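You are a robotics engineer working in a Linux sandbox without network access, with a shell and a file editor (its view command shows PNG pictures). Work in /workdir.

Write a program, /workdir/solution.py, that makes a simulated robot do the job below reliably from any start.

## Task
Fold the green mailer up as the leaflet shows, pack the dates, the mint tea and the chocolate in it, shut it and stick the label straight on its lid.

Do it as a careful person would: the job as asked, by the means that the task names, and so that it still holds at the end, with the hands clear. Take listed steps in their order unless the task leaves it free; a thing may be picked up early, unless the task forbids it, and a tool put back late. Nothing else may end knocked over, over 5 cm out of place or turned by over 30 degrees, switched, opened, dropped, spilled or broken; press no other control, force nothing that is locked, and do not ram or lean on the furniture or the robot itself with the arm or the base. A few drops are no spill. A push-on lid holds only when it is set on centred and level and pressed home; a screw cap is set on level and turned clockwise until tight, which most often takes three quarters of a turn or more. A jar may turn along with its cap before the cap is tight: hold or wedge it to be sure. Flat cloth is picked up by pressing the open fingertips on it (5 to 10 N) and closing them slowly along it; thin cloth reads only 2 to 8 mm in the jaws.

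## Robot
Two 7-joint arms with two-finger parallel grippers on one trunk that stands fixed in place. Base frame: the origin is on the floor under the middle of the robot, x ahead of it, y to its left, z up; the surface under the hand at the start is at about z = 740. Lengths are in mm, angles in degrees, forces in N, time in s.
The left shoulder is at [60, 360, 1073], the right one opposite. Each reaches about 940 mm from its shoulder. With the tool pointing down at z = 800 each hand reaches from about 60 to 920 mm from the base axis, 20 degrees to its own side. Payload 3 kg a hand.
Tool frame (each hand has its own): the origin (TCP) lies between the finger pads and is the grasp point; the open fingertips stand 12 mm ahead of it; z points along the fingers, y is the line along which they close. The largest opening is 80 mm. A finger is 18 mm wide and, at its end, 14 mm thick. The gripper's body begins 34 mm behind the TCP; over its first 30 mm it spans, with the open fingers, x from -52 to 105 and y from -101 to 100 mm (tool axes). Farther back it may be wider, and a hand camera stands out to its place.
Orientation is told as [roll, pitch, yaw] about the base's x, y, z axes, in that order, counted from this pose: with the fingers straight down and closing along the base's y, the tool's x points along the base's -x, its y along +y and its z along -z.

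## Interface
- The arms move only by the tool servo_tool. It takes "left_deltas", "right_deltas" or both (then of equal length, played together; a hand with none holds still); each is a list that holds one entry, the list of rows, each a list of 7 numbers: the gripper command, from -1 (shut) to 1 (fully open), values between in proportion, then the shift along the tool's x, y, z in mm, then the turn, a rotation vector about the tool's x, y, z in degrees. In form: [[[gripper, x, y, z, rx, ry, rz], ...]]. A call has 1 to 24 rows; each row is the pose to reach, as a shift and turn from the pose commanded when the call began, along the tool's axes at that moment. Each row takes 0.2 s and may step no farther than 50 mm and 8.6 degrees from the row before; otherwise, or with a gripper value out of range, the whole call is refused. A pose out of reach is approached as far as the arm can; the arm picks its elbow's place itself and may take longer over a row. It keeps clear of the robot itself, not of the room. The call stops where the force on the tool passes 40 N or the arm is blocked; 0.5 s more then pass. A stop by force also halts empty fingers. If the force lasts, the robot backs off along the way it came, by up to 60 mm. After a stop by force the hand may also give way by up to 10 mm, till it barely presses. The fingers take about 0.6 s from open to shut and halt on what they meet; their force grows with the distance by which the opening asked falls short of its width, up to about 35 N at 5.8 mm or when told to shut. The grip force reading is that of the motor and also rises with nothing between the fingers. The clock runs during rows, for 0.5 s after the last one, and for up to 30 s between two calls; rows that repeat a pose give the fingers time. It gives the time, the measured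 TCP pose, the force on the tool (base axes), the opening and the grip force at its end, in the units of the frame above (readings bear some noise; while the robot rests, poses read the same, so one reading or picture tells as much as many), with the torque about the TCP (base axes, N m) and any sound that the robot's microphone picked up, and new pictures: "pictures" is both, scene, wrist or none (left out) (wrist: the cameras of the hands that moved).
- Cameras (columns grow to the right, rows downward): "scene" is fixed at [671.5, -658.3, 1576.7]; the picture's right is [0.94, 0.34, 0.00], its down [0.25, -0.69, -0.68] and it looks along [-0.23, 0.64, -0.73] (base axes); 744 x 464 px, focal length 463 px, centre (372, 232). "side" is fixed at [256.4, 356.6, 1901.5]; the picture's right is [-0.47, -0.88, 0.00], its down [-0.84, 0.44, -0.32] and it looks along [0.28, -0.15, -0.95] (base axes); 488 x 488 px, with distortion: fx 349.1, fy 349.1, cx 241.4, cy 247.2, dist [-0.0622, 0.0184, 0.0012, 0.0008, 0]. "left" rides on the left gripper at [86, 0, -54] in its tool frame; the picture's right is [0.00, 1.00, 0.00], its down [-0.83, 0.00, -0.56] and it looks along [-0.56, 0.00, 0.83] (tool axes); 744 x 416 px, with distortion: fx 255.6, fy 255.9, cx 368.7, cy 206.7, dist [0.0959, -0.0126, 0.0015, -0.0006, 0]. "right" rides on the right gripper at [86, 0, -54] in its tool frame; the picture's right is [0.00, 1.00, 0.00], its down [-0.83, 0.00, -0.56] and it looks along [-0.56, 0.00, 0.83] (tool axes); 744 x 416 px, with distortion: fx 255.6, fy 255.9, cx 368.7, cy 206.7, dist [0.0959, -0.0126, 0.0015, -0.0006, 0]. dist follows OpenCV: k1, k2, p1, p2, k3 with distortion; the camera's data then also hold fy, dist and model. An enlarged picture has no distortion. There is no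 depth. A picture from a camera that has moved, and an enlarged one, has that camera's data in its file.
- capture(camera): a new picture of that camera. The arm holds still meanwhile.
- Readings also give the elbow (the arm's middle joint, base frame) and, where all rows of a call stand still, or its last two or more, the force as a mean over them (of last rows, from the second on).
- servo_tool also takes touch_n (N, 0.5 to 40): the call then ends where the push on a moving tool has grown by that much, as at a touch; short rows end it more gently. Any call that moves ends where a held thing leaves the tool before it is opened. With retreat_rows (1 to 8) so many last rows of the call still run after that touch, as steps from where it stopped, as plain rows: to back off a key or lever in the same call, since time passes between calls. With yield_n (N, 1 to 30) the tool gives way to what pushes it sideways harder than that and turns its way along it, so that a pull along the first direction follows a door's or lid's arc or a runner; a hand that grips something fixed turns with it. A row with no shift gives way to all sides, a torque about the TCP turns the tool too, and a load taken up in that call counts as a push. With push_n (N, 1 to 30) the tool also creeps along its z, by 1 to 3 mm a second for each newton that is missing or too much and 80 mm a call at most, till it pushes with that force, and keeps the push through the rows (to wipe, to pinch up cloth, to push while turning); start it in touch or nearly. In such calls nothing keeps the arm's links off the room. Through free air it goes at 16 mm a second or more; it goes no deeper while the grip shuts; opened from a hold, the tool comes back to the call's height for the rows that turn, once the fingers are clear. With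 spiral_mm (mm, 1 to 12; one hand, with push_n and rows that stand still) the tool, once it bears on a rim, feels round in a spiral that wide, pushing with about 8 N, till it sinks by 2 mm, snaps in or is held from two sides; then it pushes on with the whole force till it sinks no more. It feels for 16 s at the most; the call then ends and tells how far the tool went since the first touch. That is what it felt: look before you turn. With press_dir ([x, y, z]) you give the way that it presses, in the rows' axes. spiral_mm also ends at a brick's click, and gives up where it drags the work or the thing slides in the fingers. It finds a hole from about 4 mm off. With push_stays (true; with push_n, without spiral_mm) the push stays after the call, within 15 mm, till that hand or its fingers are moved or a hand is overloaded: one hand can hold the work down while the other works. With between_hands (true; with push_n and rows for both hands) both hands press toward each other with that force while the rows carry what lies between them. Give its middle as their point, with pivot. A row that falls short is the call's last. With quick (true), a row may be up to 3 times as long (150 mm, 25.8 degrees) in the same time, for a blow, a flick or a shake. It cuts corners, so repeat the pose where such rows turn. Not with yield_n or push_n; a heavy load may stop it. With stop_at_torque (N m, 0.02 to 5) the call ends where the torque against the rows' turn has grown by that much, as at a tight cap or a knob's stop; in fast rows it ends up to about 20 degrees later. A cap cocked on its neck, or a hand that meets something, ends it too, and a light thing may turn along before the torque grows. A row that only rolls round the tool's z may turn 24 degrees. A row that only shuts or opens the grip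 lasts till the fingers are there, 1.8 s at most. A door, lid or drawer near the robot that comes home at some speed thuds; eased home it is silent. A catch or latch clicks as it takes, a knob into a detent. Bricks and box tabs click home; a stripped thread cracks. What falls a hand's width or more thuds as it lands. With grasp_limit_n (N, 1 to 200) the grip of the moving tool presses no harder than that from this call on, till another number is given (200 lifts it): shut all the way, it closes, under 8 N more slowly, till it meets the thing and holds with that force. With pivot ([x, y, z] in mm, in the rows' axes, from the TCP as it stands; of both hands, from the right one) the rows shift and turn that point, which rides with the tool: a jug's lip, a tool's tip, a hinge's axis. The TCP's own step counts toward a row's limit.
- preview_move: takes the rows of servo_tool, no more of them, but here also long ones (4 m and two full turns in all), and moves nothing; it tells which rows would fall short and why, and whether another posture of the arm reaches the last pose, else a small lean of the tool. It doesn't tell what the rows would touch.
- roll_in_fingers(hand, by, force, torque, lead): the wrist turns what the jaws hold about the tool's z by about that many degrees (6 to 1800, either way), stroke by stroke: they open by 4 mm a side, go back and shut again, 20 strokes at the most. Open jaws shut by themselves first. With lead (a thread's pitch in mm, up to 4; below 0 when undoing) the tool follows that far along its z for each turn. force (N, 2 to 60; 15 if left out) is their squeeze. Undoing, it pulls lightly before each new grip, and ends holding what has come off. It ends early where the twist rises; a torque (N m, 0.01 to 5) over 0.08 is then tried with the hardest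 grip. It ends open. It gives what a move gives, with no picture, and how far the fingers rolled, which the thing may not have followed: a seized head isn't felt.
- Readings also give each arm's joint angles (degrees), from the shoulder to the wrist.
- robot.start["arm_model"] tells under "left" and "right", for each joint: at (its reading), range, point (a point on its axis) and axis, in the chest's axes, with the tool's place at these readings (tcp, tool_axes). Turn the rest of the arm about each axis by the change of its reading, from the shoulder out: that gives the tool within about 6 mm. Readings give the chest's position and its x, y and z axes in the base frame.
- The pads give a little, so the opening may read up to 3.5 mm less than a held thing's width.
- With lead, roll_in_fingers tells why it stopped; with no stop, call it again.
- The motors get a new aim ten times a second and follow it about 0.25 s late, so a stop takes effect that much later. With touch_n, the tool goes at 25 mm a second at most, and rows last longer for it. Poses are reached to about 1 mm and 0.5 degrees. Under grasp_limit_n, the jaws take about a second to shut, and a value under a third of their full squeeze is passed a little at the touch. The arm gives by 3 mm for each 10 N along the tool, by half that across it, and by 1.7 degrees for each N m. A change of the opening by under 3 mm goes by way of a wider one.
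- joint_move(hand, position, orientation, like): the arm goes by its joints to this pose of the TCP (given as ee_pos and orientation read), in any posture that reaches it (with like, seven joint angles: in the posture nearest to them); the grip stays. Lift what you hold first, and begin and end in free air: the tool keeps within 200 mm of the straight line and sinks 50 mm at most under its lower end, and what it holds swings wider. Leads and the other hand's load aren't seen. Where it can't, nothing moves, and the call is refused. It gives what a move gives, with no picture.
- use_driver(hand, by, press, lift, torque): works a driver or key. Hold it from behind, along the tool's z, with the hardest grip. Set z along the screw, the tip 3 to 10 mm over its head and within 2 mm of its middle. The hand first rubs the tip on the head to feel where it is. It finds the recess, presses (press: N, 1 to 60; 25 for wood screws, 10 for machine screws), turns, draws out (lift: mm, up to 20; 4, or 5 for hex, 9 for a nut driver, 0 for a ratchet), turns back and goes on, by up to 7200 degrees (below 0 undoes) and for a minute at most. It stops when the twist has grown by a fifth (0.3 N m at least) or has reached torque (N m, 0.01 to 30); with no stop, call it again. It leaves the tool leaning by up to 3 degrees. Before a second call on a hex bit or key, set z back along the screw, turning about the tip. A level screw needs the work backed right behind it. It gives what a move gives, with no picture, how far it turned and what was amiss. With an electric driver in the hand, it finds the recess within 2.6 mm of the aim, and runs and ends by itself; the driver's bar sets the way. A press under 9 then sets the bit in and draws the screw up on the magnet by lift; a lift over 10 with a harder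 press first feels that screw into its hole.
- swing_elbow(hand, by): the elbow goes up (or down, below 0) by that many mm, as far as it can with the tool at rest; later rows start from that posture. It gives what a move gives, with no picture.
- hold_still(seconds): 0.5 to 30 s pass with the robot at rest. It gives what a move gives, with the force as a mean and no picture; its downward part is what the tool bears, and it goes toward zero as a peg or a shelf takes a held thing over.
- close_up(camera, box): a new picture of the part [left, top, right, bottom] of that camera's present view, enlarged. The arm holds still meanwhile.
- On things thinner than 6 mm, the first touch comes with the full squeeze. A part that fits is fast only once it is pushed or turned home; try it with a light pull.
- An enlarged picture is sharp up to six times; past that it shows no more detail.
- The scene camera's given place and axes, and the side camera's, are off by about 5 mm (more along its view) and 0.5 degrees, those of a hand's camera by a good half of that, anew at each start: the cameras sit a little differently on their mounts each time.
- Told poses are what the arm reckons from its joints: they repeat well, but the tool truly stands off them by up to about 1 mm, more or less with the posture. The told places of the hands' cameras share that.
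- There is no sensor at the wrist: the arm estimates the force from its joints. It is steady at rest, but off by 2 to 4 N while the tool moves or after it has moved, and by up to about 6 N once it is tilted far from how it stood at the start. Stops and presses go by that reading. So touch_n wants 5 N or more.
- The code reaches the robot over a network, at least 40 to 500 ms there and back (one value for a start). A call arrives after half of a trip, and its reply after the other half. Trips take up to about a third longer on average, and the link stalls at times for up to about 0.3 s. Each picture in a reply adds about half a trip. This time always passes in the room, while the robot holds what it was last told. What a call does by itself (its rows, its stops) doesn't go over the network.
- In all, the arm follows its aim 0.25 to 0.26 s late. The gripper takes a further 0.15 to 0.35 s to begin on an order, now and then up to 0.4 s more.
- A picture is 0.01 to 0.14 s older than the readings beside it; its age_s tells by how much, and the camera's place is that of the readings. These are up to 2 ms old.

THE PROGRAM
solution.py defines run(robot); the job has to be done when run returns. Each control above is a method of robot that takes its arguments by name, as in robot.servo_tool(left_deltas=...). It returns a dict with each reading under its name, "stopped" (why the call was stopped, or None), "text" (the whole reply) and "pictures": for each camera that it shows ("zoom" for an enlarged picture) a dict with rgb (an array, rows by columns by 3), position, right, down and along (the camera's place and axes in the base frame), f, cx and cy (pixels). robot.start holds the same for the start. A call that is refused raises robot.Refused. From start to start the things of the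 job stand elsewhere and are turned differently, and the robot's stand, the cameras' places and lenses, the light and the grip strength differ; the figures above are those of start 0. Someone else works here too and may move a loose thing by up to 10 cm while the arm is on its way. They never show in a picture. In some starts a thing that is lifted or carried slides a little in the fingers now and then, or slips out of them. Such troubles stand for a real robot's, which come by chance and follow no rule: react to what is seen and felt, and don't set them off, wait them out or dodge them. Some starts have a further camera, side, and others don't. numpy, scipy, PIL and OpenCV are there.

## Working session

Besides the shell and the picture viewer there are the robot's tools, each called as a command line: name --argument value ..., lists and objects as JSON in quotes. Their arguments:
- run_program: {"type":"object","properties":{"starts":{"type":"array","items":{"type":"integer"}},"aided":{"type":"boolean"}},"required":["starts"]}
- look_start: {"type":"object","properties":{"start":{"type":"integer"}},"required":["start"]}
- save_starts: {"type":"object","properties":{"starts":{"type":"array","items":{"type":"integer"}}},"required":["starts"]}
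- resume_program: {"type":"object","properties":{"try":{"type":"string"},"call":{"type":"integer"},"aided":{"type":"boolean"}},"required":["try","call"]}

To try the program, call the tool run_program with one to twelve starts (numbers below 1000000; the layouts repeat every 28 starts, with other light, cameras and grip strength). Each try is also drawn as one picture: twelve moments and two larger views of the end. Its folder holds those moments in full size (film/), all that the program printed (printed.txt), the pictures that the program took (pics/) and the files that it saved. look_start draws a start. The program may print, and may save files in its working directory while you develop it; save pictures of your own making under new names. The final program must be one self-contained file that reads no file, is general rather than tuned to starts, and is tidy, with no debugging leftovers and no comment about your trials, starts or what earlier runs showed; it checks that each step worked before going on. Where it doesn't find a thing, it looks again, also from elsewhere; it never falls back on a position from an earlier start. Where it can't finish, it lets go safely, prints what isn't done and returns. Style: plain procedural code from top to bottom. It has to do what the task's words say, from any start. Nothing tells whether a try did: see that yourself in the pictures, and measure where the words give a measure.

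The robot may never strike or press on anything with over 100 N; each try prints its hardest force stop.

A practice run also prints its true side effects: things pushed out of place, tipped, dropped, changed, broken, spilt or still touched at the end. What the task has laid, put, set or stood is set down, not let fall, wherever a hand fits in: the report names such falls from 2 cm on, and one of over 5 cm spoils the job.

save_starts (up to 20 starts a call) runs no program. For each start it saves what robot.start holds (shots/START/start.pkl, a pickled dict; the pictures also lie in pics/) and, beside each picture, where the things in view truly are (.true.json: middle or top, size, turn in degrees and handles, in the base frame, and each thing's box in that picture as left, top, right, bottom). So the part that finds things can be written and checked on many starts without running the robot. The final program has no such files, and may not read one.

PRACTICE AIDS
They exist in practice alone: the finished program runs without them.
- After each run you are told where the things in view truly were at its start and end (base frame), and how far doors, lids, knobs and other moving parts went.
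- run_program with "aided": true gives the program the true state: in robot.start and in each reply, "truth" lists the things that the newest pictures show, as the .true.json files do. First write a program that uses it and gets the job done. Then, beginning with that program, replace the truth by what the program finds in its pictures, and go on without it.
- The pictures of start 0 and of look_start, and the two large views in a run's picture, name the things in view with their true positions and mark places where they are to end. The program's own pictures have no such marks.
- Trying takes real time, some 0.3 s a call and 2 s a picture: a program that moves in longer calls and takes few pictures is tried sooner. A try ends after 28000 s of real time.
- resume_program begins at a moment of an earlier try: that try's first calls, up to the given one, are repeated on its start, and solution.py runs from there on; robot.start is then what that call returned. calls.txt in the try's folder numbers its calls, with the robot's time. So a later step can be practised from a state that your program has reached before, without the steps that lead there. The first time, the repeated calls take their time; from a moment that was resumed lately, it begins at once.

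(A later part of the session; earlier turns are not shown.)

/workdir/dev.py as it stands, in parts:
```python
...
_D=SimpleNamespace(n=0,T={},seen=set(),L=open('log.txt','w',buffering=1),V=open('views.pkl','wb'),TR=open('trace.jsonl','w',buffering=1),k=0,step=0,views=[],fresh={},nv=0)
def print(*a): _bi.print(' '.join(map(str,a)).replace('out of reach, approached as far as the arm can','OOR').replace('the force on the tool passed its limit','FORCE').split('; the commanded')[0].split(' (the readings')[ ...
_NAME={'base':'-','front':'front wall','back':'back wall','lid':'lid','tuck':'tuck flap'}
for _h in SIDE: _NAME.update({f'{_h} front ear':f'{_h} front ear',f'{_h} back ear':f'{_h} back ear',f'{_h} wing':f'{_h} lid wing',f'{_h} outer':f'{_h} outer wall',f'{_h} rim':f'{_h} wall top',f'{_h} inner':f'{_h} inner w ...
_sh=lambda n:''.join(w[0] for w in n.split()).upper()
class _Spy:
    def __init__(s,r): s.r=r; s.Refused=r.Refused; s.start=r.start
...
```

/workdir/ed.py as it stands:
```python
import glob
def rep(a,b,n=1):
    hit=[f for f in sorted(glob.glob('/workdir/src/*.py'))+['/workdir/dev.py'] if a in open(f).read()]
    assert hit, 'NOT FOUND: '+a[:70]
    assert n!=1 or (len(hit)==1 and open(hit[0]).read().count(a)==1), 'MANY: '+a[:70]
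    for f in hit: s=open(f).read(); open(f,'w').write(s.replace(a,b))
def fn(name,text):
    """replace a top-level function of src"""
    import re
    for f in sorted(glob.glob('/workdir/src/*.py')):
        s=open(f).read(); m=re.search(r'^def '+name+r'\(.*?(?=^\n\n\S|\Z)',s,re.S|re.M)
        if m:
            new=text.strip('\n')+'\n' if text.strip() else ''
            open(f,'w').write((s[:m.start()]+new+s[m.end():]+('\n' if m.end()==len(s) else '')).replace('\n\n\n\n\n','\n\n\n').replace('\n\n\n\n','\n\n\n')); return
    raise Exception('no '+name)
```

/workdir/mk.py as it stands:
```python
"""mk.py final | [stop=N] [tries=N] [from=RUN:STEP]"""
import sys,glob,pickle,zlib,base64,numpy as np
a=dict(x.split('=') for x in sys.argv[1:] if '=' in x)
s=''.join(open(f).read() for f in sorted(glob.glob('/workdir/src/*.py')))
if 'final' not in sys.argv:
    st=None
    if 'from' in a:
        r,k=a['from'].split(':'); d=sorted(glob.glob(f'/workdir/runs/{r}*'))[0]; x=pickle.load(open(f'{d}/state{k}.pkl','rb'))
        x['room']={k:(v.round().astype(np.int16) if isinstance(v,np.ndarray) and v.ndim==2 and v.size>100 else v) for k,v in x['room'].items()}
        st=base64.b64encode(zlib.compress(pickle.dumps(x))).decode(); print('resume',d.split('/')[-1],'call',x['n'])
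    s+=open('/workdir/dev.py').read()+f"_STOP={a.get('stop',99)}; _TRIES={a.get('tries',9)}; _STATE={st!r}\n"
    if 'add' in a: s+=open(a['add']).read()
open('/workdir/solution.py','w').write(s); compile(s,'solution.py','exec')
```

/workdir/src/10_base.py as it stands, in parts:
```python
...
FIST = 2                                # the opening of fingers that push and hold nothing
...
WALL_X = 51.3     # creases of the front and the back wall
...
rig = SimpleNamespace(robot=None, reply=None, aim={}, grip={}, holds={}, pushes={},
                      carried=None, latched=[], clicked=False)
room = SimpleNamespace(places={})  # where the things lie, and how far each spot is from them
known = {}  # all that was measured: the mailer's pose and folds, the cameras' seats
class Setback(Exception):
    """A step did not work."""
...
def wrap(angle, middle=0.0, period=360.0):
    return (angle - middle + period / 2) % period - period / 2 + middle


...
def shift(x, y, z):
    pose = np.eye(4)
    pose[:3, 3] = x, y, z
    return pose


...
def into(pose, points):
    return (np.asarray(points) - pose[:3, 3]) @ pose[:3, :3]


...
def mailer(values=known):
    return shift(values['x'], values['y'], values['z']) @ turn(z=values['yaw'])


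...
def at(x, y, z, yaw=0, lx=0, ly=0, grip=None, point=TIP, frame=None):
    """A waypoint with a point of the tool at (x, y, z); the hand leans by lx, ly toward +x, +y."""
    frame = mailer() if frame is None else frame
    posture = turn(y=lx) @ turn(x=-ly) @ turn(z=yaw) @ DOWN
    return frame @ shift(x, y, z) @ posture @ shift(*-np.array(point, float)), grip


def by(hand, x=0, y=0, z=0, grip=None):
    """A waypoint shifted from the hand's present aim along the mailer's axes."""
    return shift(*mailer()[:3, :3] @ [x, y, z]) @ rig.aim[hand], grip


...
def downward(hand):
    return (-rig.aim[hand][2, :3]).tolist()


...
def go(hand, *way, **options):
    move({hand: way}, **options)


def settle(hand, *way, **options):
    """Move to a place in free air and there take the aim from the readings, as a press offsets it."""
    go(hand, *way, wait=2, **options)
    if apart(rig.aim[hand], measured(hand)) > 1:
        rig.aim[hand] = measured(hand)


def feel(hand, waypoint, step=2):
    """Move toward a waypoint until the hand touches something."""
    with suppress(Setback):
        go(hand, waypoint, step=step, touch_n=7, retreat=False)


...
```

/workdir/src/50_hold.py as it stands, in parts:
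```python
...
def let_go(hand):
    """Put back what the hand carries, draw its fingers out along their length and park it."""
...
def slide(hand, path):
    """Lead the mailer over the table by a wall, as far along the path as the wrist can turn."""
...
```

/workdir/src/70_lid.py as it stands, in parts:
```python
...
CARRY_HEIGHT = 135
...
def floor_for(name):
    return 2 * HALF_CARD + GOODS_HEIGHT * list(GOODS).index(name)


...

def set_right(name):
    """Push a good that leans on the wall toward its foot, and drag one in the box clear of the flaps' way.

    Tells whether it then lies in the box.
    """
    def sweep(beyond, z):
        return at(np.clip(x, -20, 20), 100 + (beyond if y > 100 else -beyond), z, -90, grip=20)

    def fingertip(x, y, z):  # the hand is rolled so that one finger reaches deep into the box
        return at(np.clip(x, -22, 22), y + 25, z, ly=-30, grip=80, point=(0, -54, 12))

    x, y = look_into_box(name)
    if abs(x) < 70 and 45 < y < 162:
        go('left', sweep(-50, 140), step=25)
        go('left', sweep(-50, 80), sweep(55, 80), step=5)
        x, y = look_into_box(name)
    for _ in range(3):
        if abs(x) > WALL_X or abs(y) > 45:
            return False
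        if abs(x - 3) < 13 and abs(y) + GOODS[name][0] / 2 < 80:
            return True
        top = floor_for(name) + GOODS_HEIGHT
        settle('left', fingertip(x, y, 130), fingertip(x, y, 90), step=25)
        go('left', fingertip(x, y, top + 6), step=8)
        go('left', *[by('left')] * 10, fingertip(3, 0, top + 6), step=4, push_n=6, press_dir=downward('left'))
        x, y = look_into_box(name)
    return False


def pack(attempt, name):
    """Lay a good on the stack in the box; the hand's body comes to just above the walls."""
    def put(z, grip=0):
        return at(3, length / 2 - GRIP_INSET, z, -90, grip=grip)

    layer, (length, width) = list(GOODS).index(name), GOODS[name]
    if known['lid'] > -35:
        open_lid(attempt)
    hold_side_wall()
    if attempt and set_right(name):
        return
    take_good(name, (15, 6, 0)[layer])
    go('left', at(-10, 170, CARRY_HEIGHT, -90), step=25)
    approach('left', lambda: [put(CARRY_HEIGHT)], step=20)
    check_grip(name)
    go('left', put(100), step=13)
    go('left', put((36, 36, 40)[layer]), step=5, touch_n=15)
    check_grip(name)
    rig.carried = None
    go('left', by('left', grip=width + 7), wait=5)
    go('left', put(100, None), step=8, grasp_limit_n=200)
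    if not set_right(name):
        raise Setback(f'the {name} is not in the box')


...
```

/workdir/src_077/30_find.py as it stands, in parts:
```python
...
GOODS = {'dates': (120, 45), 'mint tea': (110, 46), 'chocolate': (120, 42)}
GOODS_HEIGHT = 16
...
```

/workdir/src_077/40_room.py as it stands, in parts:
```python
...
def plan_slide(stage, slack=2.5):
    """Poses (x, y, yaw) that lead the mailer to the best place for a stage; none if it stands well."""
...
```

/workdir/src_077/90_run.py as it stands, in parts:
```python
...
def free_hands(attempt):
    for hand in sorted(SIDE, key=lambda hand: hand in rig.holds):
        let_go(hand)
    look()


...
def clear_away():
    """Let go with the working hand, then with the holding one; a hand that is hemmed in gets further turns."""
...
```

```bash
cd /workdir; cut -c1-190 runs/079_start97964/log.txt | grep -v "feel:\|^  \[.* q\.9\|raise_elbow"
```

```text
#17 [348] t=842 packing the dates
DROP dates -5 180 ([-5.0, 146.0, 47.0], 90, 45)
Setback in packing the dates: dropped
  T F=83 B=83 L=-55 T=54 LFE=89 LW=96 LO=90 LR=87 LI=92 RFE=89 RBE=89 RW=93 RO=90 RR=87 RI=93
  dates v8 err [-5.1, -4.3, -34.0, -7.0]
  into box v8 [-8.0, 148.0] ([-3.0, 153.0, 45.0], 90, 41)
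  dates v9 err [0.0, -6.7, 3.0, -1.0]
  into box v9 [-3.0, 162.0] ([-3.0, 169.0, 8.0], 90, 0)
  dates v10 err [1.3, 3.7, 9.0, 1.0]
  dates v11 err [1.3, 7.6, 9.0, -1.0]
  heard[395] ['take_good:1737'] thud
DROP dates -12 88 ([-11.0, 36.0, 11.0], 90, 0)
Setback in packing the dates: dropped
  T LBE=89 LW=60
  into box v18 [-11.0, 34.0] ([-13.0, 36.0, 11.0], 90, 0)
  into box v19 [1.0, 6.0] ([1.0, 7.0, 11.0], 90, 0)
#18 [424] t=1010 packing the mint tea
DROP mint tea -5 175 ([-5.0, 143.0, 46.0], 90, 49)
Setback in packing the mint tea: dropped
  [457] v27 q.89(243) (523,20,-1) err(0.5,-0.9,-0.0)
  mint tea v28 err [-2.6, -3.3, -18.0, -7.0]
  into box v28 [-7.0, 141.0] ([-4.0, 145.0, 45.0], 90, 47)
  mint tea v29 err [0.8, -4.3, 19.0, 1.0]
  into box v29 [-3.0, 159.0] ([-4.0, 163.0, 8.0], 90, 0)
  mint tea v30 err [0.8, 6.1, 9.0, -1.0]
  mint tea v31 err [0.8, 6.1, 9.0, 1.0]
DROP mint tea 0 105 ([1.0, 60.0, 58.0], 90, 37)
Setback in packing the mint tea: dropped
  T LW=57 RR=90 RI=90
  mint tea v38 err [6.6, 1.2, -31.0, -9.0]
  into box v38 [7.0, 62.0] ([0.0, 61.0, 58.0], 90, 37)
  into box v39 [2.0, 40.0] ([2.0, 41.0, 27.0], 90, 0)
  into box v40 [3.0, 6.0] ([2.0, 5.0, 27.0], 88, 0)
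  T LW=81
#19 [508] t=1195 packing the chocolate
DROP chocolate -10 195 ([-10.0, 152.0, 45.0], 90, 41)
Setback in packing the chocolate: dropped
  [531] v44 q.89(344 LW)>.93(395) (523,15,-1) err(0.4,-1.0,-0.3)
  chocolate v49 err [-0.3, -15.0, -1.0, -3.0]
  into box v49 [-10.0, 140.0] ([-10.0, 155.0, 44.0], 90, 40)
  chocolate v50 err [0.4, -18.8, 35.0, -1.0]
  into box v50 [-9.0, 150.0] ([-9.0, 169.0, 8.0], 90, 0)
  chocolate v51 err [0.4, 5.9, 9.0, -1.0]
  chocolate v52 err [0.4, 8.5, 9.0, -1.0]
DROP chocolate -14 80 ([-34.0, 34.0, 25.0], 90, 60)
Setback in packing the chocolate: dropped
  T LW=59
  chocolate v59 err [2.7, 1.7, 18.0, 3.0]
  into box v59 [-32.0, 36.0] ([-34.0, 34.0, 25.0], 90, 59)
  chocolate v60 err [4.8, 2.6, 22.0, -1.0]
  into box v60 [-26.0, 14.0] ([-31.0, 11.0, 21.0], 90, 35)
  chocolate v61 err [1.0, 1.7, 16.0, -1.0]
  into box v61 [-16.0, 2.0] ([-17.0, 0.0, 27.0], 88, 0)
  chocolate v62 err [0.7, 4.4, 16.0, -1.0]
  into box v62 [-14.0, 4.0] ([-15.0, -1.0, 27.0], 90, 0)
  chocolate v63 err [-0.6, -9.9, -10.0, 1.0]
Setback in packing the chocolate: the chocolate lies on the box
  chocolate v70 err [2.0, 8.6, 16.0, -1.0]
  into box v70 [-14.0, 7.0] ([-16.0, -2.0, 27.0], 90, 0)
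  chocolate v71 err [1.0, 7.9, 16.0, -1.0]
  into box v71 [-14.0, 5.0] ([-15.0, -3.0, 27.0], 90, 0)
  chocolate v72 err [1.0, 3.8, 16.0, -1.0]
  into box v72 [-14.0, 0.0] ([-15.0, -4.0, 27.0], 90, 1)
  chocolate v73 err [1.0, 3.8, 16.0, -1.0]
  into box v73 [-14.0, 0.0] ([-15.0, -4.0, 27.0], 90, 0)
  chocolate v74 err [-0.3, -9.2, -10.0, -1.0]
Setback in packing the chocolate: the chocolate lies on the box
  chocolate v81 err [1.3, 7.9, 16.0, 0.0]
  into box v81 [-15.0, 5.0] ([-17.0, -3.0, 27.0], 90, 0)
  chocolate v82 err [0.3, 3.8, 16.0, 0.0]
  into box v82 [-15.0, 0.0] ([-16.0, -4.0, 27.0], 90, 2)
  chocolate v83 err [1.0, 8.9, 16.0, 0.0]
  into box v83 [-14.0, 5.0] ([-15.0, -4.0, 27.0], 90, 2)
  chocolate v84 err [-0.3, 4.8, 16.0, 0.0]
  into box v84 [-12.0, 0.0] ([-12.0, -5.0, 27.0], 90, 0)
  chocolate v85 err [-0.3, -8.2, -10.0, 0.0]
Setback in packing the chocolate: the chocolate lies on the box
  chocolate v92 err [-0.5, 4.4, 16.0, 0.0]
  into box v92 [-14.0, 0.0] ([-13.0, -4.0, 27.0], 90, 0)
  chocolate v93 err [-0.7, 4.4, 16.0, -1.0]
  into box v93 [-7.0, 0.0] ([-6.0, -4.0, 27.0], 91, 0)
#20 [703] t=1632 changing hands
#21 [711] t=1649 shutting the lid
  ![730] ['shut_lid:1467', 'lead_lid_in:1457'] stopped in row 8 (left hand): FORCE at 42 N
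Setback in shutting the lid: stopped in row 8 (left hand): FORCE at 42 N
  T B=86 L=22 T=102 LW=68 LR=95
  [741] v103 q.83(290) (509,12,7) err(-0.4,-1.5,-0.1) LI=90/85
  ![774] ['shut_lid:1467', 'lead_lid_in:1457'] stopped in row 5 (left hand): FORCE at 47 N
Setback in shutting the lid: stopped in row 5 (left hand): FORCE at 47 N
  T T=97 LI=84
  ![803] ['shut_lid:1467', 'lead_lid_in:1457'] stopped in row 6 (left hand): FORCE at 45 N
Setback in shutting the lid: stopped in row 6 (left hand): FORCE at 45 N
  T B=91 L=18 T=105 RR=93 RI=86
  ![842] ['shut_lid:1467', 'lead_lid_in:1457'] stopped in row 8 (left hand): FORCE at 43 N
Setback in shutting the lid: stopped in row 8 (left hand): FORCE at 43 N
  T L=-4 T=125 LW=65
  T T=72
GAVE UP
END t= 1953.1
```

```bash
cd /workdir; cat > /tmp/e.py <<'E'
exec(open('/workdir/ed.py').read())
fn('set_right','''def set_right(name):
    """Tells whether a good lies in the box, after laying it flat and dragging it out of the flaps' way."""
    def sweep(beyond, z):  # along the top of the left wall, toward the side where the good's foot stands
        return at(np.clip(x, -20, 15), 100 + (beyond if y > 100 else -beyond), z, lx=-15, grip=FIST)

    def fingertip(x, y, z):  # the hand is rolled so that one finger reaches deep into the box
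        return at(np.clip(x, -22, 22), y + 25, z, ly=-30, grip=80, point=(0, -54, 12))

    x, y = look_into_box(name)
    if abs(x) < 70 and 45 < y < 160:
        go('left', sweep(-60, 140), step=25)
        go('left', sweep(-60, 82), sweep(50, 82), step=5)
        x, y = look_into_box(name)
    for _ in range(4):
        if abs(x) > WALL_X or abs(y) > 45:
            return False
        if x > -15 and abs(y) + GOODS[name][0] / 2 < 82:
            break
        above = floor_for(name) + GOODS_HEIGHT + 6
        settle('left', fingertip(x, y, 130), fingertip(x, y, 90), step=25)
        feel('left', fingertip(x, y, above), step=5)
        go('left', *[by('left')] * 10, by('left', 5 - x, -y), step=4, push_n=6, press_dir=downward('left'))
        x, y = look_into_box(name)
    return True
''')
rep("go('left', at(-10, 170, CARRY_HEIGHT, -90), step=25)","go('left', at(0, 220, CARRY_HEIGHT, -90), step=25)")
E
python3 /tmp/e.py
cat > x/drop.py <<'E'

# dev: disturbances
_DROPS={'dates':[],'mint tea':[],'chocolate':[]}
_take=take_good
def take_good(name,lean):
    _take(name,lean)
    if _DROPS[name]:
        x,y=_DROPS[name].pop(0)
        go('left', at(x, 220, CARRY_HEIGHT, -90), at(x, y, CARRY_HEIGHT, -90), step=25, wait=2)
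        go('left', by('left',grip=70), wait=8); rig.robot.capture(camera='scene'); rig.robot.capture(camera='left')
        print('DROP',name,x,y,_gd(name)); raise Setback('dropped')
def _gd(name):
    t=_D.T.get(name); return t and (into(mailer(),t['centre']).round().tolist(),round(wrap(t['yaw']-known['yaw'])),t.get('tilt'))
_lib=look_into_box
def look_into_box(name):
    r=_lib(name); print('  into box',f'v{_D.nv-1}',np.round(r).tolist(),_gd(name)); return r
_perf=perform
def perform(what,tries,step,*a):
    mode=int(abs(rig.robot.start['left_ee_pos'][0])*10+abs(rig.robot.start['right_ee_pos'][1])*10)%4
    try:
        if _D.step==17:
            print('MODE',mode)
            if mode==0: _DROPS['mint tea']=[(-5,178),(0,110)]
            if mode==1:
                _take('mint tea',0); D=room.places['dates']; Tt=room.places['mint tea']; off=into(D,Tt[:3,3]); v=D[:3,:3]@[0,np.sign(off[1])*50-off[1],0]
                w,above,down=rig.carried; rig.carried=w,(shift(*v)@above[0],None),(shift(*v)@down[0],None); let_go('left'); print('HEMMED',v.round())
        if mode==2 and _D.step==18 or mode==3 and _D.step==15:
            free_hands(0); p=[(known['x']+k*9,known['y']-k*2,known['yaw']+k*2) for k in range(1,9)]; slide('left',p); free_hands(0); print('SLID',np.round(p[-1]),len(plan_slide('lid',8)))
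    except Setback as e:
        print('HOOK setback',e); clear_away()
    return _perf(what,tries,step,*a)
E
python3 mk.py add=x/drop.py; python3 -c "
import random; random.seed(80)
print([s%28 for s in (471522, 660691, 975414, 56009, 857234, 459806, 97964, 290616, 210539, 685028, 863530, 455264)])
print([28*random.randrange(100,35000)+l for l in (0,1,5,11,13,15,16,17,19,21,22)])"
```

```text
[2, 3, 6, 9, 14, 18, 20, 4, 7, 8, 10, 12]
[500976, 725677, 774961, 680047, 672825, 739159, 690412, 48429, 706207, 406553, 102614]
```

run_program --starts '[455264,500976,725677,774961,680047,672825,739159,690412,48429,706207,406553,102614]' --aided true

```text
start 455264: the program ran to its end; ended at 1311 s after 665 calls; force stops 2, the hardest at 40 N; side effects: none; picture: runs/080_start455264/film.png
truly, at the start (base frame, mm): green mailer middle [566.0, -14.0, 741.0], turned -96.0 degrees; dates middle [754.0, 376.0, 757.0], turned -1.0 degrees; green mailer inside top [570.0, -15.0, 743.0], turned -96.0 degrees; mint tea middle [753.0, 291.0, 757.0], turned -1.0 degrees; chocolate middle [752.0, 206.0, 757.0], turned -1.0 degrees; label middle [609.0, -348.0, 815.0], turned -120.0 degrees; green mailer left inner wall middle [589.0, 203.0, 741.0], turned to 0.0 degrees (shut 90.0, open 0.0); green mailer left wall top middle [585.0, 165.0, 741.0], turned to 0.0 degrees (shut 90.0, open 0.0); green mailer left outer wall middle [581.0, 125.0, 741.0], turned to -0.0 degrees (shut 90.0, open 0.0); green mailer left front ear middle [493.0, 117.0, 741.0], turned to -0.0 degrees (shut 90.0, open 0.0); beige work board middle [753.0, 291.0, 744.0], turned -1.0 degrees; green mailer right outer wall middle [552.0, -153.0, 741.0], turned to -0.0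 degrees (shut 90.0, open 0.0); green mailer left back ear middle [665.0, 99.0, 741.0], turned to 0.0 degrees (shut 90.0, open 0.0); green mailer right front ear middle [467.0, -127.0, 741.0], turned to -0.0 degrees (shut 90.0, open 0.0); green mailer right wall top middle [548.0, -193.0, 741.0], turned to 0.0 degrees (shut 90.0, open 0.0); green mailer right inner wall middle [543.0, -232.0, 741.0], turned to 0.0 degrees (shut 90.0, open 0.0)
truly, at the end (base frame, mm): green mailer middle [528.0, -34.0, 741.0], turned -85.0 degrees; dates middle [532.0, -34.0, 751.0], turned -85.0 degrees; mint tea middle [533.0, -32.0, 767.0], turned -85.0 degrees; chocolate middle [531.0, -36.0, 783.0], turned -84.0 degrees; label middle [529.0, -53.0, 814.0], turned -84.0 degrees; green mailer left wall top middle [518.0, 66.0, 815.0], turned to 82.2 degrees (shut 90.0, open 0.0); green mailer right wall top middle [537.0, -133.0, 815.0], turned to 87.2 degrees (shut 90.0, open 0.0); green mailer left outer wall middle [518.0, 69.0, 778.0], turned to 89.7 degrees (shut 90.0, open 0.0); green mailer right outer wall middle [538.0, -137.0, 778.0], turned to 89.6 degrees (shut 90.0, open 0.0); green mailer left front ear middle [485.0, 63.0, 779.0], turned to 89.4 degrees (shut 90.0, open 0.0); green mailer left lid wing middle [522.0, 56.0, 786.0], turned to 95.1 degrees (shut 90.0, open 0.0); green mailer right front ear middle [504.0, -137.0, 779.0], turned to 89.4 degrees (shut 90.0, open 0.0); green mailer left inner wall middle [519.0, 62.0, 780.0], turned to 97.1 degrees (shut 90.0, open 0.0); green mailer right lid wing middle [539.0, -124.0, 785.0], turned to 93.1 degrees (shut 90.0, open 0.0); green mailer right inner wall middle [537.0, -130.0, 779.0], turned to 92.2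 degrees (shut 90.0, open 0.0); green mailer left back ear middle [546.0, 69.0, 776.0], turned to 89.5 degrees (shut 90.0, open 0.0)
truly, parts that move: green mailer left inner wall turns from 90 (shut) to 0 (open) degrees: 0 at the start, -0.1 to 118.3 on the way, 97.1 at the end; green mailer left wall top turns from 90 (shut) to 0 (open) degrees: 0 at the start, -0.6 to 94.5 on the way, 82.2 at the end; green mailer left outer wall turns from 90 (shut) to 0 (open) degrees: -0 at the start, -0.1 to 90.3 on the way, 89.7 at the end; green mailer left front ear turns from 90 (shut) to 0 (open) degrees: -0 at the start, -17.9 to 147.5 on the way, 89.4 at the end; green mailer right outer wall turns from 90 (shut) to 0 (open) degrees: -0 at the start, -0 to 90.3 on the way, 89.6 at the end; green mailer left back ear turns from 90 (shut) to 0 (open) degrees: 0 at the start, -27.8 to 146.4 on the way, 89.5 at the end; green mailer right front ear turns from 90 (shut) to 0 (open) degrees: -0 at the start, -17.9 to 148.1 on the way, 89.4 at the end; green mailer right wall top turns from 90 (shut) to 0 (open) degrees: 0 at the start, -0.4 to 90.7 on the way, 87.2 at the end

start 500976: the program ran to its end; ended at 1376 s after 589 calls; force stops 1, the hardest at 40 N; side effects: none; picture: runs/080_start500976/film.png
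truly, at the start (base frame, mm): green mailer middle [644.0, 0.0, 741.0], turned 94.0 degrees; dates middle [421.0, 379.0, 757.0], turned 121.0 degrees; green mailer inside top [640.0, 0.0, 743.0], turned 94.0 degrees; mint tea middle [494.0, 422.0, 757.0], turned 121.0 degrees; chocolate middle [567.0, 465.0, 757.0], turned 121.0 degrees; label middle [514.0, -340.0, 815.0], turned -64.0 degrees; green mailer left lid wing middle [479.0, -130.0, 741.0], turned to 0.0 degrees (shut 90.0, open 0.0); green mailer lid middle [470.0, -12.0, 741.0], turned to -0.0 degrees (shut 90.0, open 0.0); green mailer back wall middle [556.0, -6.0, 741.0], turned to -0.0 degrees (shut 90.0, open 0.0); green mailer left back ear middle [566.0, -128.0, 741.0], turned to 0.0 degrees (shut 90.0, open 0.0); green mailer tuck flap middle [387.0, -18.0, 741.0], turned to -0.0 degrees (shut 90.0, open 0.0); beige work board middle [494.0, 422.0, 744.0], turned 121.0 degrees; green mailer right inner wall middle [629.0, 219.0, 741.0], turned to 0.0 degrees (shut 90.0, open 0.0); green mailer right lid wing middle [463.0, 107.0, 741.0], turned to 0.0 degrees (shut 90.0, open 0.0); green mailer left outer wall middle [654.0, -139.0, 741.0], turned to -0.0 degrees (shut 90.0, open 0.0); green mailer right wall top middle [631.0, 180.0, 741.0], turned to 0.0 degrees (shut 90.0, open 0.0)
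truly, at the end (base frame, mm): green mailer middle [466.0, 29.0, 741.0], turned -90.0 degrees; dates middle [469.0, 34.0, 751.0], turned 90.0 degrees; mint tea middle [470.0, 32.0, 767.0], turned 91.0 degrees; chocolate middle [470.0, 28.0, 783.0], turned 90.0 degrees; label middle [464.0, 13.0, 814.0], turned -91.0 degrees; green mailer right wall top middle [467.0, -71.0, 814.0], turned to 94.6 degrees (shut 90.0, open 0.0); green mailer left wall top middle [465.0, 129.0, 815.0], turned to 82.7 degrees (shut 90.0, open 0.0); green mailer right outer wall middle [467.0, -75.0, 778.0], turned to 89.7 degrees (shut 90.0, open 0.0); green mailer left outer wall middle [465.0, 132.0, 778.0], turned to 89.7 degrees (shut 90.0, open 0.0); green mailer right front ear middle [435.0, -72.0, 778.0], turned to 89.4 degrees (shut 90.0, open 0.0); green mailer right lid wing middle [469.0, -62.0, 785.0], turned to 93.6 degrees (shut 90.0, open 0.0); green mailer left front ear middle [433.0, 129.0, 778.0], turned to 89.4 degrees (shut 90.0, open 0.0); green mailer right inner wall middle [467.0, -68.0, 778.0], turned to 84.8 degrees (shut 90.0, open 0.0); green mailer left inner wall middle [465.0, 125.0, 780.0], turned to 96.7 degrees (shut 90.0, open 0.0); green mailer left lid wing middle [468.0, 118.0, 786.0], turned to 95.8 degrees (shut 90.0, open 0.0); green mailer left back ear middle [493.0, 129.0, 776.0], turned to 89.5 degrees (shut 90.0, open 0.0)
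truly, parts that move: green mailer left lid wing turns from 90 (shut) to 0 (open) degrees: 0 at the start, -6.9 to 162.5 on the way, 95.8 at the end; green mailer lid turns from 90 (shut) to 0 (open) degrees: -0 at the start, -94.5 to 93.1 on the way, 91.6 at the end; green mailer back wall turns from 90 (shut) to 0 (open) degrees: -0 at the start, -0 to 148.1 on the way, 91.1 at the end; green mailer left back ear turns from 90 (shut) to 0 (open) degrees: 0 at the start, -27.8 to 145.8 on the way, 89.5 at the end; green mailer tuck flap turns from 90 (shut) to 0 (open) degrees: -0 at the start, -0 to 100.1 on the way, 87.9 at the end; green mailer right inner wall turns from 90 (shut) to 0 (open) degrees: 0 at the start, 0 to 110.5 on the way, 84.8 at the end; green mailer right lid wing turns from 90 (shut) to 0 (open) degrees: 0 at the start, 0 to 159.2 on the way, 93.6 at the end; green mailer left outer wall turns from 90 (shut) to 0 (open) degrees: -0 at the start, -0.1 to 90.3 on the way, 89.7 at the end

start 725677: the program ran to its end; ended at 1237 s after 606 calls; force stops 3, the hardest at 40 N; side effects: none; picture: runs/080_start725677/film.png
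truly, at the start (base frame, mm): green mailer middle [429.0, 51.0, 741.0], turned -73.0 degrees; dates middle [588.0, 315.0, 757.0], turned -164.0 degrees; green mailer inside top [433.0, 52.0, 743.0], turned -73.0 degrees; mint tea middle [565.0, 397.0, 757.0], turned -164.0 degrees; chocolate middle [541.0, 478.0, 757.0], turned -164.0 degrees; label middle [449.0, -333.0, 815.0], turned -82.0 degrees; green mailer right outer wall middle [471.0, -83.0, 741.0], turned to -0.0 degrees (shut 90.0, open 0.0); green mailer right back ear middle [548.0, -41.0, 741.0], turned to 0.0 degrees (shut 90.0, open 0.0); green mailer right wall top middle [483.0, -121.0, 741.0], turned to 0.0 degrees (shut 90.0, open 0.0); green mailer right front ear middle [383.0, -92.0, 741.0], turned to -0.0 degrees (shut 90.0, open 0.0); green mailer right inner wall middle [494.0, -158.0, 741.0], turned to 0.0 degrees (shut 90.0, open 0.0); green mailer back wall middle [514.0, 77.0, 741.0], turned to -0.0 degrees (shut 90.0, open 0.0); green mailer right lid wing middle [630.0, -11.0, 741.0], turned to 0.0 degrees (shut 90.0, open 0.0); green mailer front wall middle [346.0, 25.0, 741.0], turned to -0.0 degrees (shut 90.0, open 0.0); green mailer lid middle [596.0, 103.0, 741.0], turned to -0.0 degrees (shut 90.0, open 0.0); green mailer left inner wall middle [365.0, 260.0, 741.0], turned to 0.0 degrees (shut 90.0, open 0.0)
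truly, at the end (base frame, mm): green mailer middle [467.0, -5.0, 741.0], turned -96.0 degrees; dates middle [471.0, -3.0, 751.0], turned 84.0 degrees; green mailer inside top [471.0, -5.0, 743.0], turned -96.0 degrees; mint tea middle [471.0, -5.0, 767.0], turned 84.0 degrees; chocolate middle [471.0, -5.0, 783.0], turned 84.0 degrees; label middle [463.0, -21.0, 814.0], turned -98.0 degrees; green mailer right wall top middle [456.0, -104.0, 814.0], turned to 94.4 degrees (shut 90.0, open 0.0); green mailer left wall top middle [477.0, 95.0, 815.0], turned to 84.1 degrees (shut 90.0, open 0.0); green mailer right outer wall middle [456.0, -108.0, 778.0], turned to 89.7 degrees (shut 90.0, open 0.0); green mailer left outer wall middle [478.0, 98.0, 778.0], turned to 89.7 degrees (shut 90.0, open 0.0); green mailer right front ear middle [424.0, -101.0, 778.0], turned to 89.4 degrees (shut 90.0, open 0.0); green mailer left front ear middle [446.0, 98.0, 778.0], turned to 89.4 degrees (shut 90.0, open 0.0); green mailer right lid wing middle [460.0, -95.0, 785.0], turned to 93.9 degrees (shut 90.0, open 0.0); green mailer left lid wing middle [479.0, 85.0, 785.0], turned to 93.6 degrees (shut 90.0, open 0.0); green mailer left inner wall middle [477.0, 91.0, 780.0], turned to 95.3 degrees (shut 90.0, open 0.0); green mailer right inner wall middle [457.0, -100.0, 778.0], turned to 85.1 degrees (shut 90.0, open 0.0)
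truly, parts that move: green mailer right outer wall turns from 90 (shut) to 0 (open) degrees: -0 at the start, -0 to 90.4 on the way, 89.7 at the end; green mailer right back ear turns from 90 (shut) to 0 (open) degrees: 0 at the start, -27.7 to 147.6 on the way, 89.5 at the end; green mailer right wall top turns from 90 (shut) to 0 (open) degrees: 0 at the start, 0 to 95.1 on the way, 94.4 at the end; green mailer right front ear turns from 90 (shut) to 0 (open) degrees: -0 at the start, -17 to 147.5 on the way, 89.4 at the end; green mailer right inner wall turns from 90 (shut) to 0 (open) degrees: 0 at the start, 0 to 113.1 on the way, 85.1 at the end; green mailer back wall turns from 90 (shut) to 0 (open) degrees: -0 at the start, -0 to 147.7 on the way, 91.1 at the end; green mailer right lid wing turns from 90 (shut) to 0 (open) degrees: 0 at the start, 0 to 161.3 on the way, 93.9 at the end; green mailer front wall turns from 90 (shut) to 0 (open) degrees: -0 at the start, -0 to 144.2 on the way, 84.8 at the end

start 774961: the program ran to its end; ended at 1139 s after 527 calls; force stops 0; side effects: none; picture: runs/080_start774961/film.png
truly, at the start (base frame, mm): green mailer middle [445.0, 16.0, 741.0], turned -88.0 degrees; dates middle [592.0, 603.0, 757.0], turned -13.0 degrees; green mailer inside top [449.0, 17.0, 743.0], turned -88.0 degrees; mint tea middle [573.0, 521.0, 757.0], turned -13.0 degrees; chocolate middle [553.0, 438.0, 757.0], turned -13.0 degrees; label middle [482.0, -319.0, 815.0], turned -104.0 degrees; green mailer back wall middle [533.0, 19.0, 741.0], turned to -0.0 degrees (shut 90.0, open 0.0); green mailer right back ear middle [535.0, -103.0, 741.0], turned to 0.0 degrees (shut 90.0, open 0.0);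 green mailer right outer wall middle [449.0, -124.0, 741.0], turned to -0.0 degrees (shut 90.0, open 0.0); green mailer right wall top middle [451.0, -163.0, 741.0], turned to 0.0 degrees (shut 90.0, open 0.0); green mailer front wall middle [357.0, 14.0, 741.0], turned to -0.0 degrees (shut 90.0, open 0.0); green mailer right front ear middle [362.0, -109.0, 741.0], turned to -0.0 degrees (shut 90.0, open 0.0); green mailer lid middle [619.0, 22.0, 741.0], turned to -0.0 degrees (shut 90.0, open 0.0); green mailer right lid wing middle [622.0, -97.0, 741.0], turned to 0.0 degrees (shut 90.0, open 0.0); green mailer right inner wall middle [452.0, -202.0, 741.0], turned to 0.0 degrees (shut 90.0, open 0.0); green mailer left back ear middle [527.0, 142.0, 741.0], turned to 0.0 degrees (shut 90.0, open 0.0)
truly, at the end (base frame, mm): green mailer middle [465.0, 29.0, 741.0], turned -90.0 degrees; dates middle [469.0, 34.0, 751.0], turned -90.0 degrees; green mailer inside top [469.0, 29.0, 743.0], turned -90.0 degrees; mint tea middle [469.0, 31.0, 767.0], turned -90.0 degrees; chocolate middle [468.0, 29.0, 783.0], turned -90.0 degrees; label middle [464.0, 13.0, 814.0], turned -92.0 degrees; green mailer right wall top middle [465.0, -71.0, 814.0], turned to 94.5 degrees (shut 90.0, open 0.0); green mailer left wall top middle [464.0, 129.0, 815.0], turned to 84.2 degrees (shut 90.0, open 0.0); green mailer right outer wall middle [465.0, -74.0, 778.0], turned to 89.7 degrees (shut 90.0, open 0.0); green mailer left outer wall middle [464.0, 133.0, 778.0], turned to 89.7 degrees (shut 90.0, open 0.0); green mailer right front ear middle [433.0, -71.0, 778.0], turned to 89.4 degrees (shut 90.0, open 0.0); green mailer right lid wing middle [468.0, -61.0, 785.0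], turned to 94.0 degrees (shut 90.0, open 0.0); green mailer left front ear middle [432.0, 129.0, 778.0], turned to 89.4 degrees (shut 90.0, open 0.0); green mailer left lid wing middle [467.0, 120.0, 785.0], turned to 93.7 degrees (shut 90.0, open 0.0); green mailer right inner wall middle [465.0, -67.0, 778.0], turned to 84.9 degrees (shut 90.0, open 0.0); green mailer left inner wall middle [464.0, 126.0, 780.0], turned to 95.2 degrees (shut 90.0, open 0.0)
truly, parts that move: green mailer back wall turns from 90 (shut) to 0 (open) degrees: -0 at the start, -0 to 148.2 on the way, 91.1 at the end; green mailer right back ear turns from 90 (shut) to 0 (open) degrees: 0 at the start, -27.8 to 150.5 on the way, 89.5 at the end; green mailer right outer wall turns from 90 (shut) to 0 (open) degrees: -0 at the start, -0 to 90.3 on the way, 89.7 at the end; green mailer right wall top turns from 90 (shut) to 0 (open) degrees: 0 at the start, 0 to 95.1 on the way, 94.5 at the end; green mailer front wall turns from 90 (shut) to 0 (open) degrees: -0 at the start, -0 to 144.7 on the way, 84.8 at the end; green mailer right front ear turns from 90 (shut) to 0 (open) degrees: -0 at the start, -18.4 to 147.5 on the way, 89.4 at the end; green mailer lid turns from 90 (shut) to 0 (open) degrees: -0 at the start, -94.7 to 93.1 on the way, 91.6 at the end; green mailer right lid wing turns from 90 (shut) to 0 (open) degrees: 0 at the start, 0 to 160.5 on the way, 94 at the end

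start 680047: the program ran to its end; ended at 1198 s after 555 calls; force stops 0; side effects: none; picture: runs/080_start680047/film.png
truly, at the start (base frame, mm): green mailer middle [529.0, 5.0, 741.0], turned -56.0 degrees; dates middle [602.0, 381.0, 757.0], turned -138.0 degrees; green mailer inside top [533.0, 7.0, 743.0], turned -56.0 degrees; mint tea middle [545.0, 444.0, 757.0], turned -138.0 degrees; chocolate middle [488.0, 506.0, 757.0], turned -138.0 degrees; label middle [543.0, -359.0, 815.0], turned -63.0 degrees; green mailer front wall middle [456.0, -43.0, 741.0], turned to -0.0 degrees (shut 90.0, open 0.0); green mailer right front ear middle [525.0, -145.0, 741.0], turned to -0.0 degrees (shut 90.0, open 0.0); green mailer right outer wall middle [607.0, -111.0, 741.0], turned to -0.0 degrees (shut 90.0, open 0.0); green mailer left front ear middle [389.0, 60.0, 741.0], turned to -0.0 degrees (shut 90.0, open 0.0); beige work board middle [545.0, 444.0, 744.0], turned -138.0 degrees; green mailer back wall middle [603.0, 54.0, 741.0], turned to -0.0 degrees (shut 90.0, open 0.0); green mailer left outer wall middle [452.0, 122.0, 741.0], turned to -0.0 degrees (shut 90.0, open 0.0); green mailer right wall top middle [629.0, -145.0, 741.0], turned to 0.0 degrees (shut 90.0, open 0.0); green mailer left inner wall middle [408.0, 187.0, 741.0], turned to 0.0 degrees (shut 90.0, open 0.0); green mailer right back ear middle [669.0, -49.0, 741.0], turned to 0.0 degrees (shut 90.0, open 0.0)
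truly, at the end (base frame, mm): green mailer middle [450.0, 21.0, 741.0], turned -90.0 degrees; green mailer inside top [454.0, 21.0, 743.0], turned -90.0 degrees; chocolate middle [454.0, 22.0, 783.0], turned 91.0 degrees; label middle [450.0, 5.0, 814.0], turned -91.0 degrees; green mailer left wall top middle [449.0, 122.0, 815.0], turned to 85.6 degrees (shut 90.0, open 0.0); green mailer right wall top middle [451.0, -79.0, 814.0], turned to 94.1 degrees (shut 90.0, open 0.0); green mailer left outer wall middle [449.0, 125.0, 778.0], turned to 89.6 degrees (shut 90.0, open 0.0); green mailer right outer wall middle [451.0, -82.0, 778.0], turned to 89.6 degrees (shut 90.0, open 0.0); green mailer left front ear middle [417.0, 121.0, 778.0], turned to 89.4 degrees (shut 90.0, open 0.0); green mailer right front ear middle [419.0, -79.0, 778.0], turned to 89.4 degrees (shut 90.0, open 0.0); green mailer left lid wing middle [452.0, 111.0, 786.0], turned to 95.3 degrees (shut 90.0, open 0.0); green mailer left inner wall middle [449.0, 118.0, 779.0], turned to 93.8 degrees (shut 90.0, open 0.0); green mailer right lid wing middle [453.0, -68.0, 786.0], turned to 95.2 degrees (shut 90.0, open 0.0); green mailer right inner wall middle [451.0, -75.0, 778.0], turned to 85.3 degrees (shut 90.0, open 0.0); green mailer left back ear middle [477.0, 122.0, 776.0], turned to 89.5 degrees (shut 90.0, open 0.0); green mailer right back ear middle [479.0, -78.0, 776.0], turned to 89.5 degrees (shut 90.0, open 0.0)
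truly, parts that move: green mailer front wall turns from 90 (shut) to 0 (open) degrees: -0 at the start, -0 to 145.5 on the way, 84.8 at the end; green mailer right front ear turns from 90 (shut) to 0 (open) degrees: -0 at the start, -20.4 to 148.8 on the way, 89.4 at the end; green mailer right outer wall turns from 90 (shut) to 0 (open) degrees: -0 at the start, -0 to 90.4 on the way, 89.6 at the end; green mailer left front ear turns from 90 (shut) to 0 (open) degrees: -0 at the start, -20.4 to 149.6 on the way, 89.4 at the end; green mailer back wall turns from 90 (shut) to 0 (open) degrees: -0 at the start, -0 to 148.1 on the way, 91.1 at the end; green mailer left outer wall turns from 90 (shut) to 0 (open) degrees: -0 at the start, -0 to 90.4 on the way, 89.6 at the end; green mailer right wall top turns from 90 (shut) to 0 (open) degrees: 0 at the start, -0.1 to 94.6 on the way, 94.1 at the end; green mailer left inner wall turns from 90 (shut) to 0 (open) degrees: 0 at the start, -0.1 to 109.8 on the way, 93.8 at the end

start 672825: the program ran to its end; ended at 1192 s after 602 calls; force stops 2, the hardest at 40 N; side effects: none; picture: runs/080_start672825/film.png
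truly, at the start (base frame, mm): green mailer middle [556.0, 11.0, 741.0], turned -118.0 degrees; dates middle [582.0, 441.0, 757.0], turned -32.0 degrees; green mailer inside top [559.0, 10.0, 743.0], turned -118.0 degrees; mint tea middle [537.0, 369.0, 757.0], turned -32.0 degrees; chocolate middle [492.0, 297.0, 757.0], turned -32.0 degrees; label middle [538.0, -418.0, 815.0], turned -110.0 degrees; green mailer right outer wall middle [491.0, -113.0, 741.0], turned to -0.0 degrees (shut 90.0, open 0.0); green mailer right wall top middle [472.0, -148.0, 741.0], turned to 0.0 degrees (shut 90.0, open 0.0); green mailer right back ear middle [576.0, -137.0, 741.0], turned to 0.0 degrees (shut 90.0, open 0.0); green mailer right front ear middle [422.0, -57.0, 741.0], turned to -0.0 degrees (shut 90.0, open 0.0); green mailer right inner wall middle [454.0, -182.0, 741.0], turned to 0.0 degrees (shut 90.0, open 0.0); green mailer back wall middle [634.0, -29.0, 741.0], turned to -0.0 degrees (shut 90.0, open 0.0); green mailer front wall middle [478.0, 52.0, 741.0], turned to -0.0 degrees (shut 90.0, open 0.0); green mailer right lid wing middle [654.0, -174.0, 741.0], turned to 0.0 degrees (shut 90.0, open 0.0); beige work board middle [537.0, 369.0, 744.0], turned -32.0 degrees; green mailer lid middle [710.0, -69.0, 741.0], turned to -0.0 degrees (shut 90.0, open 0.0)
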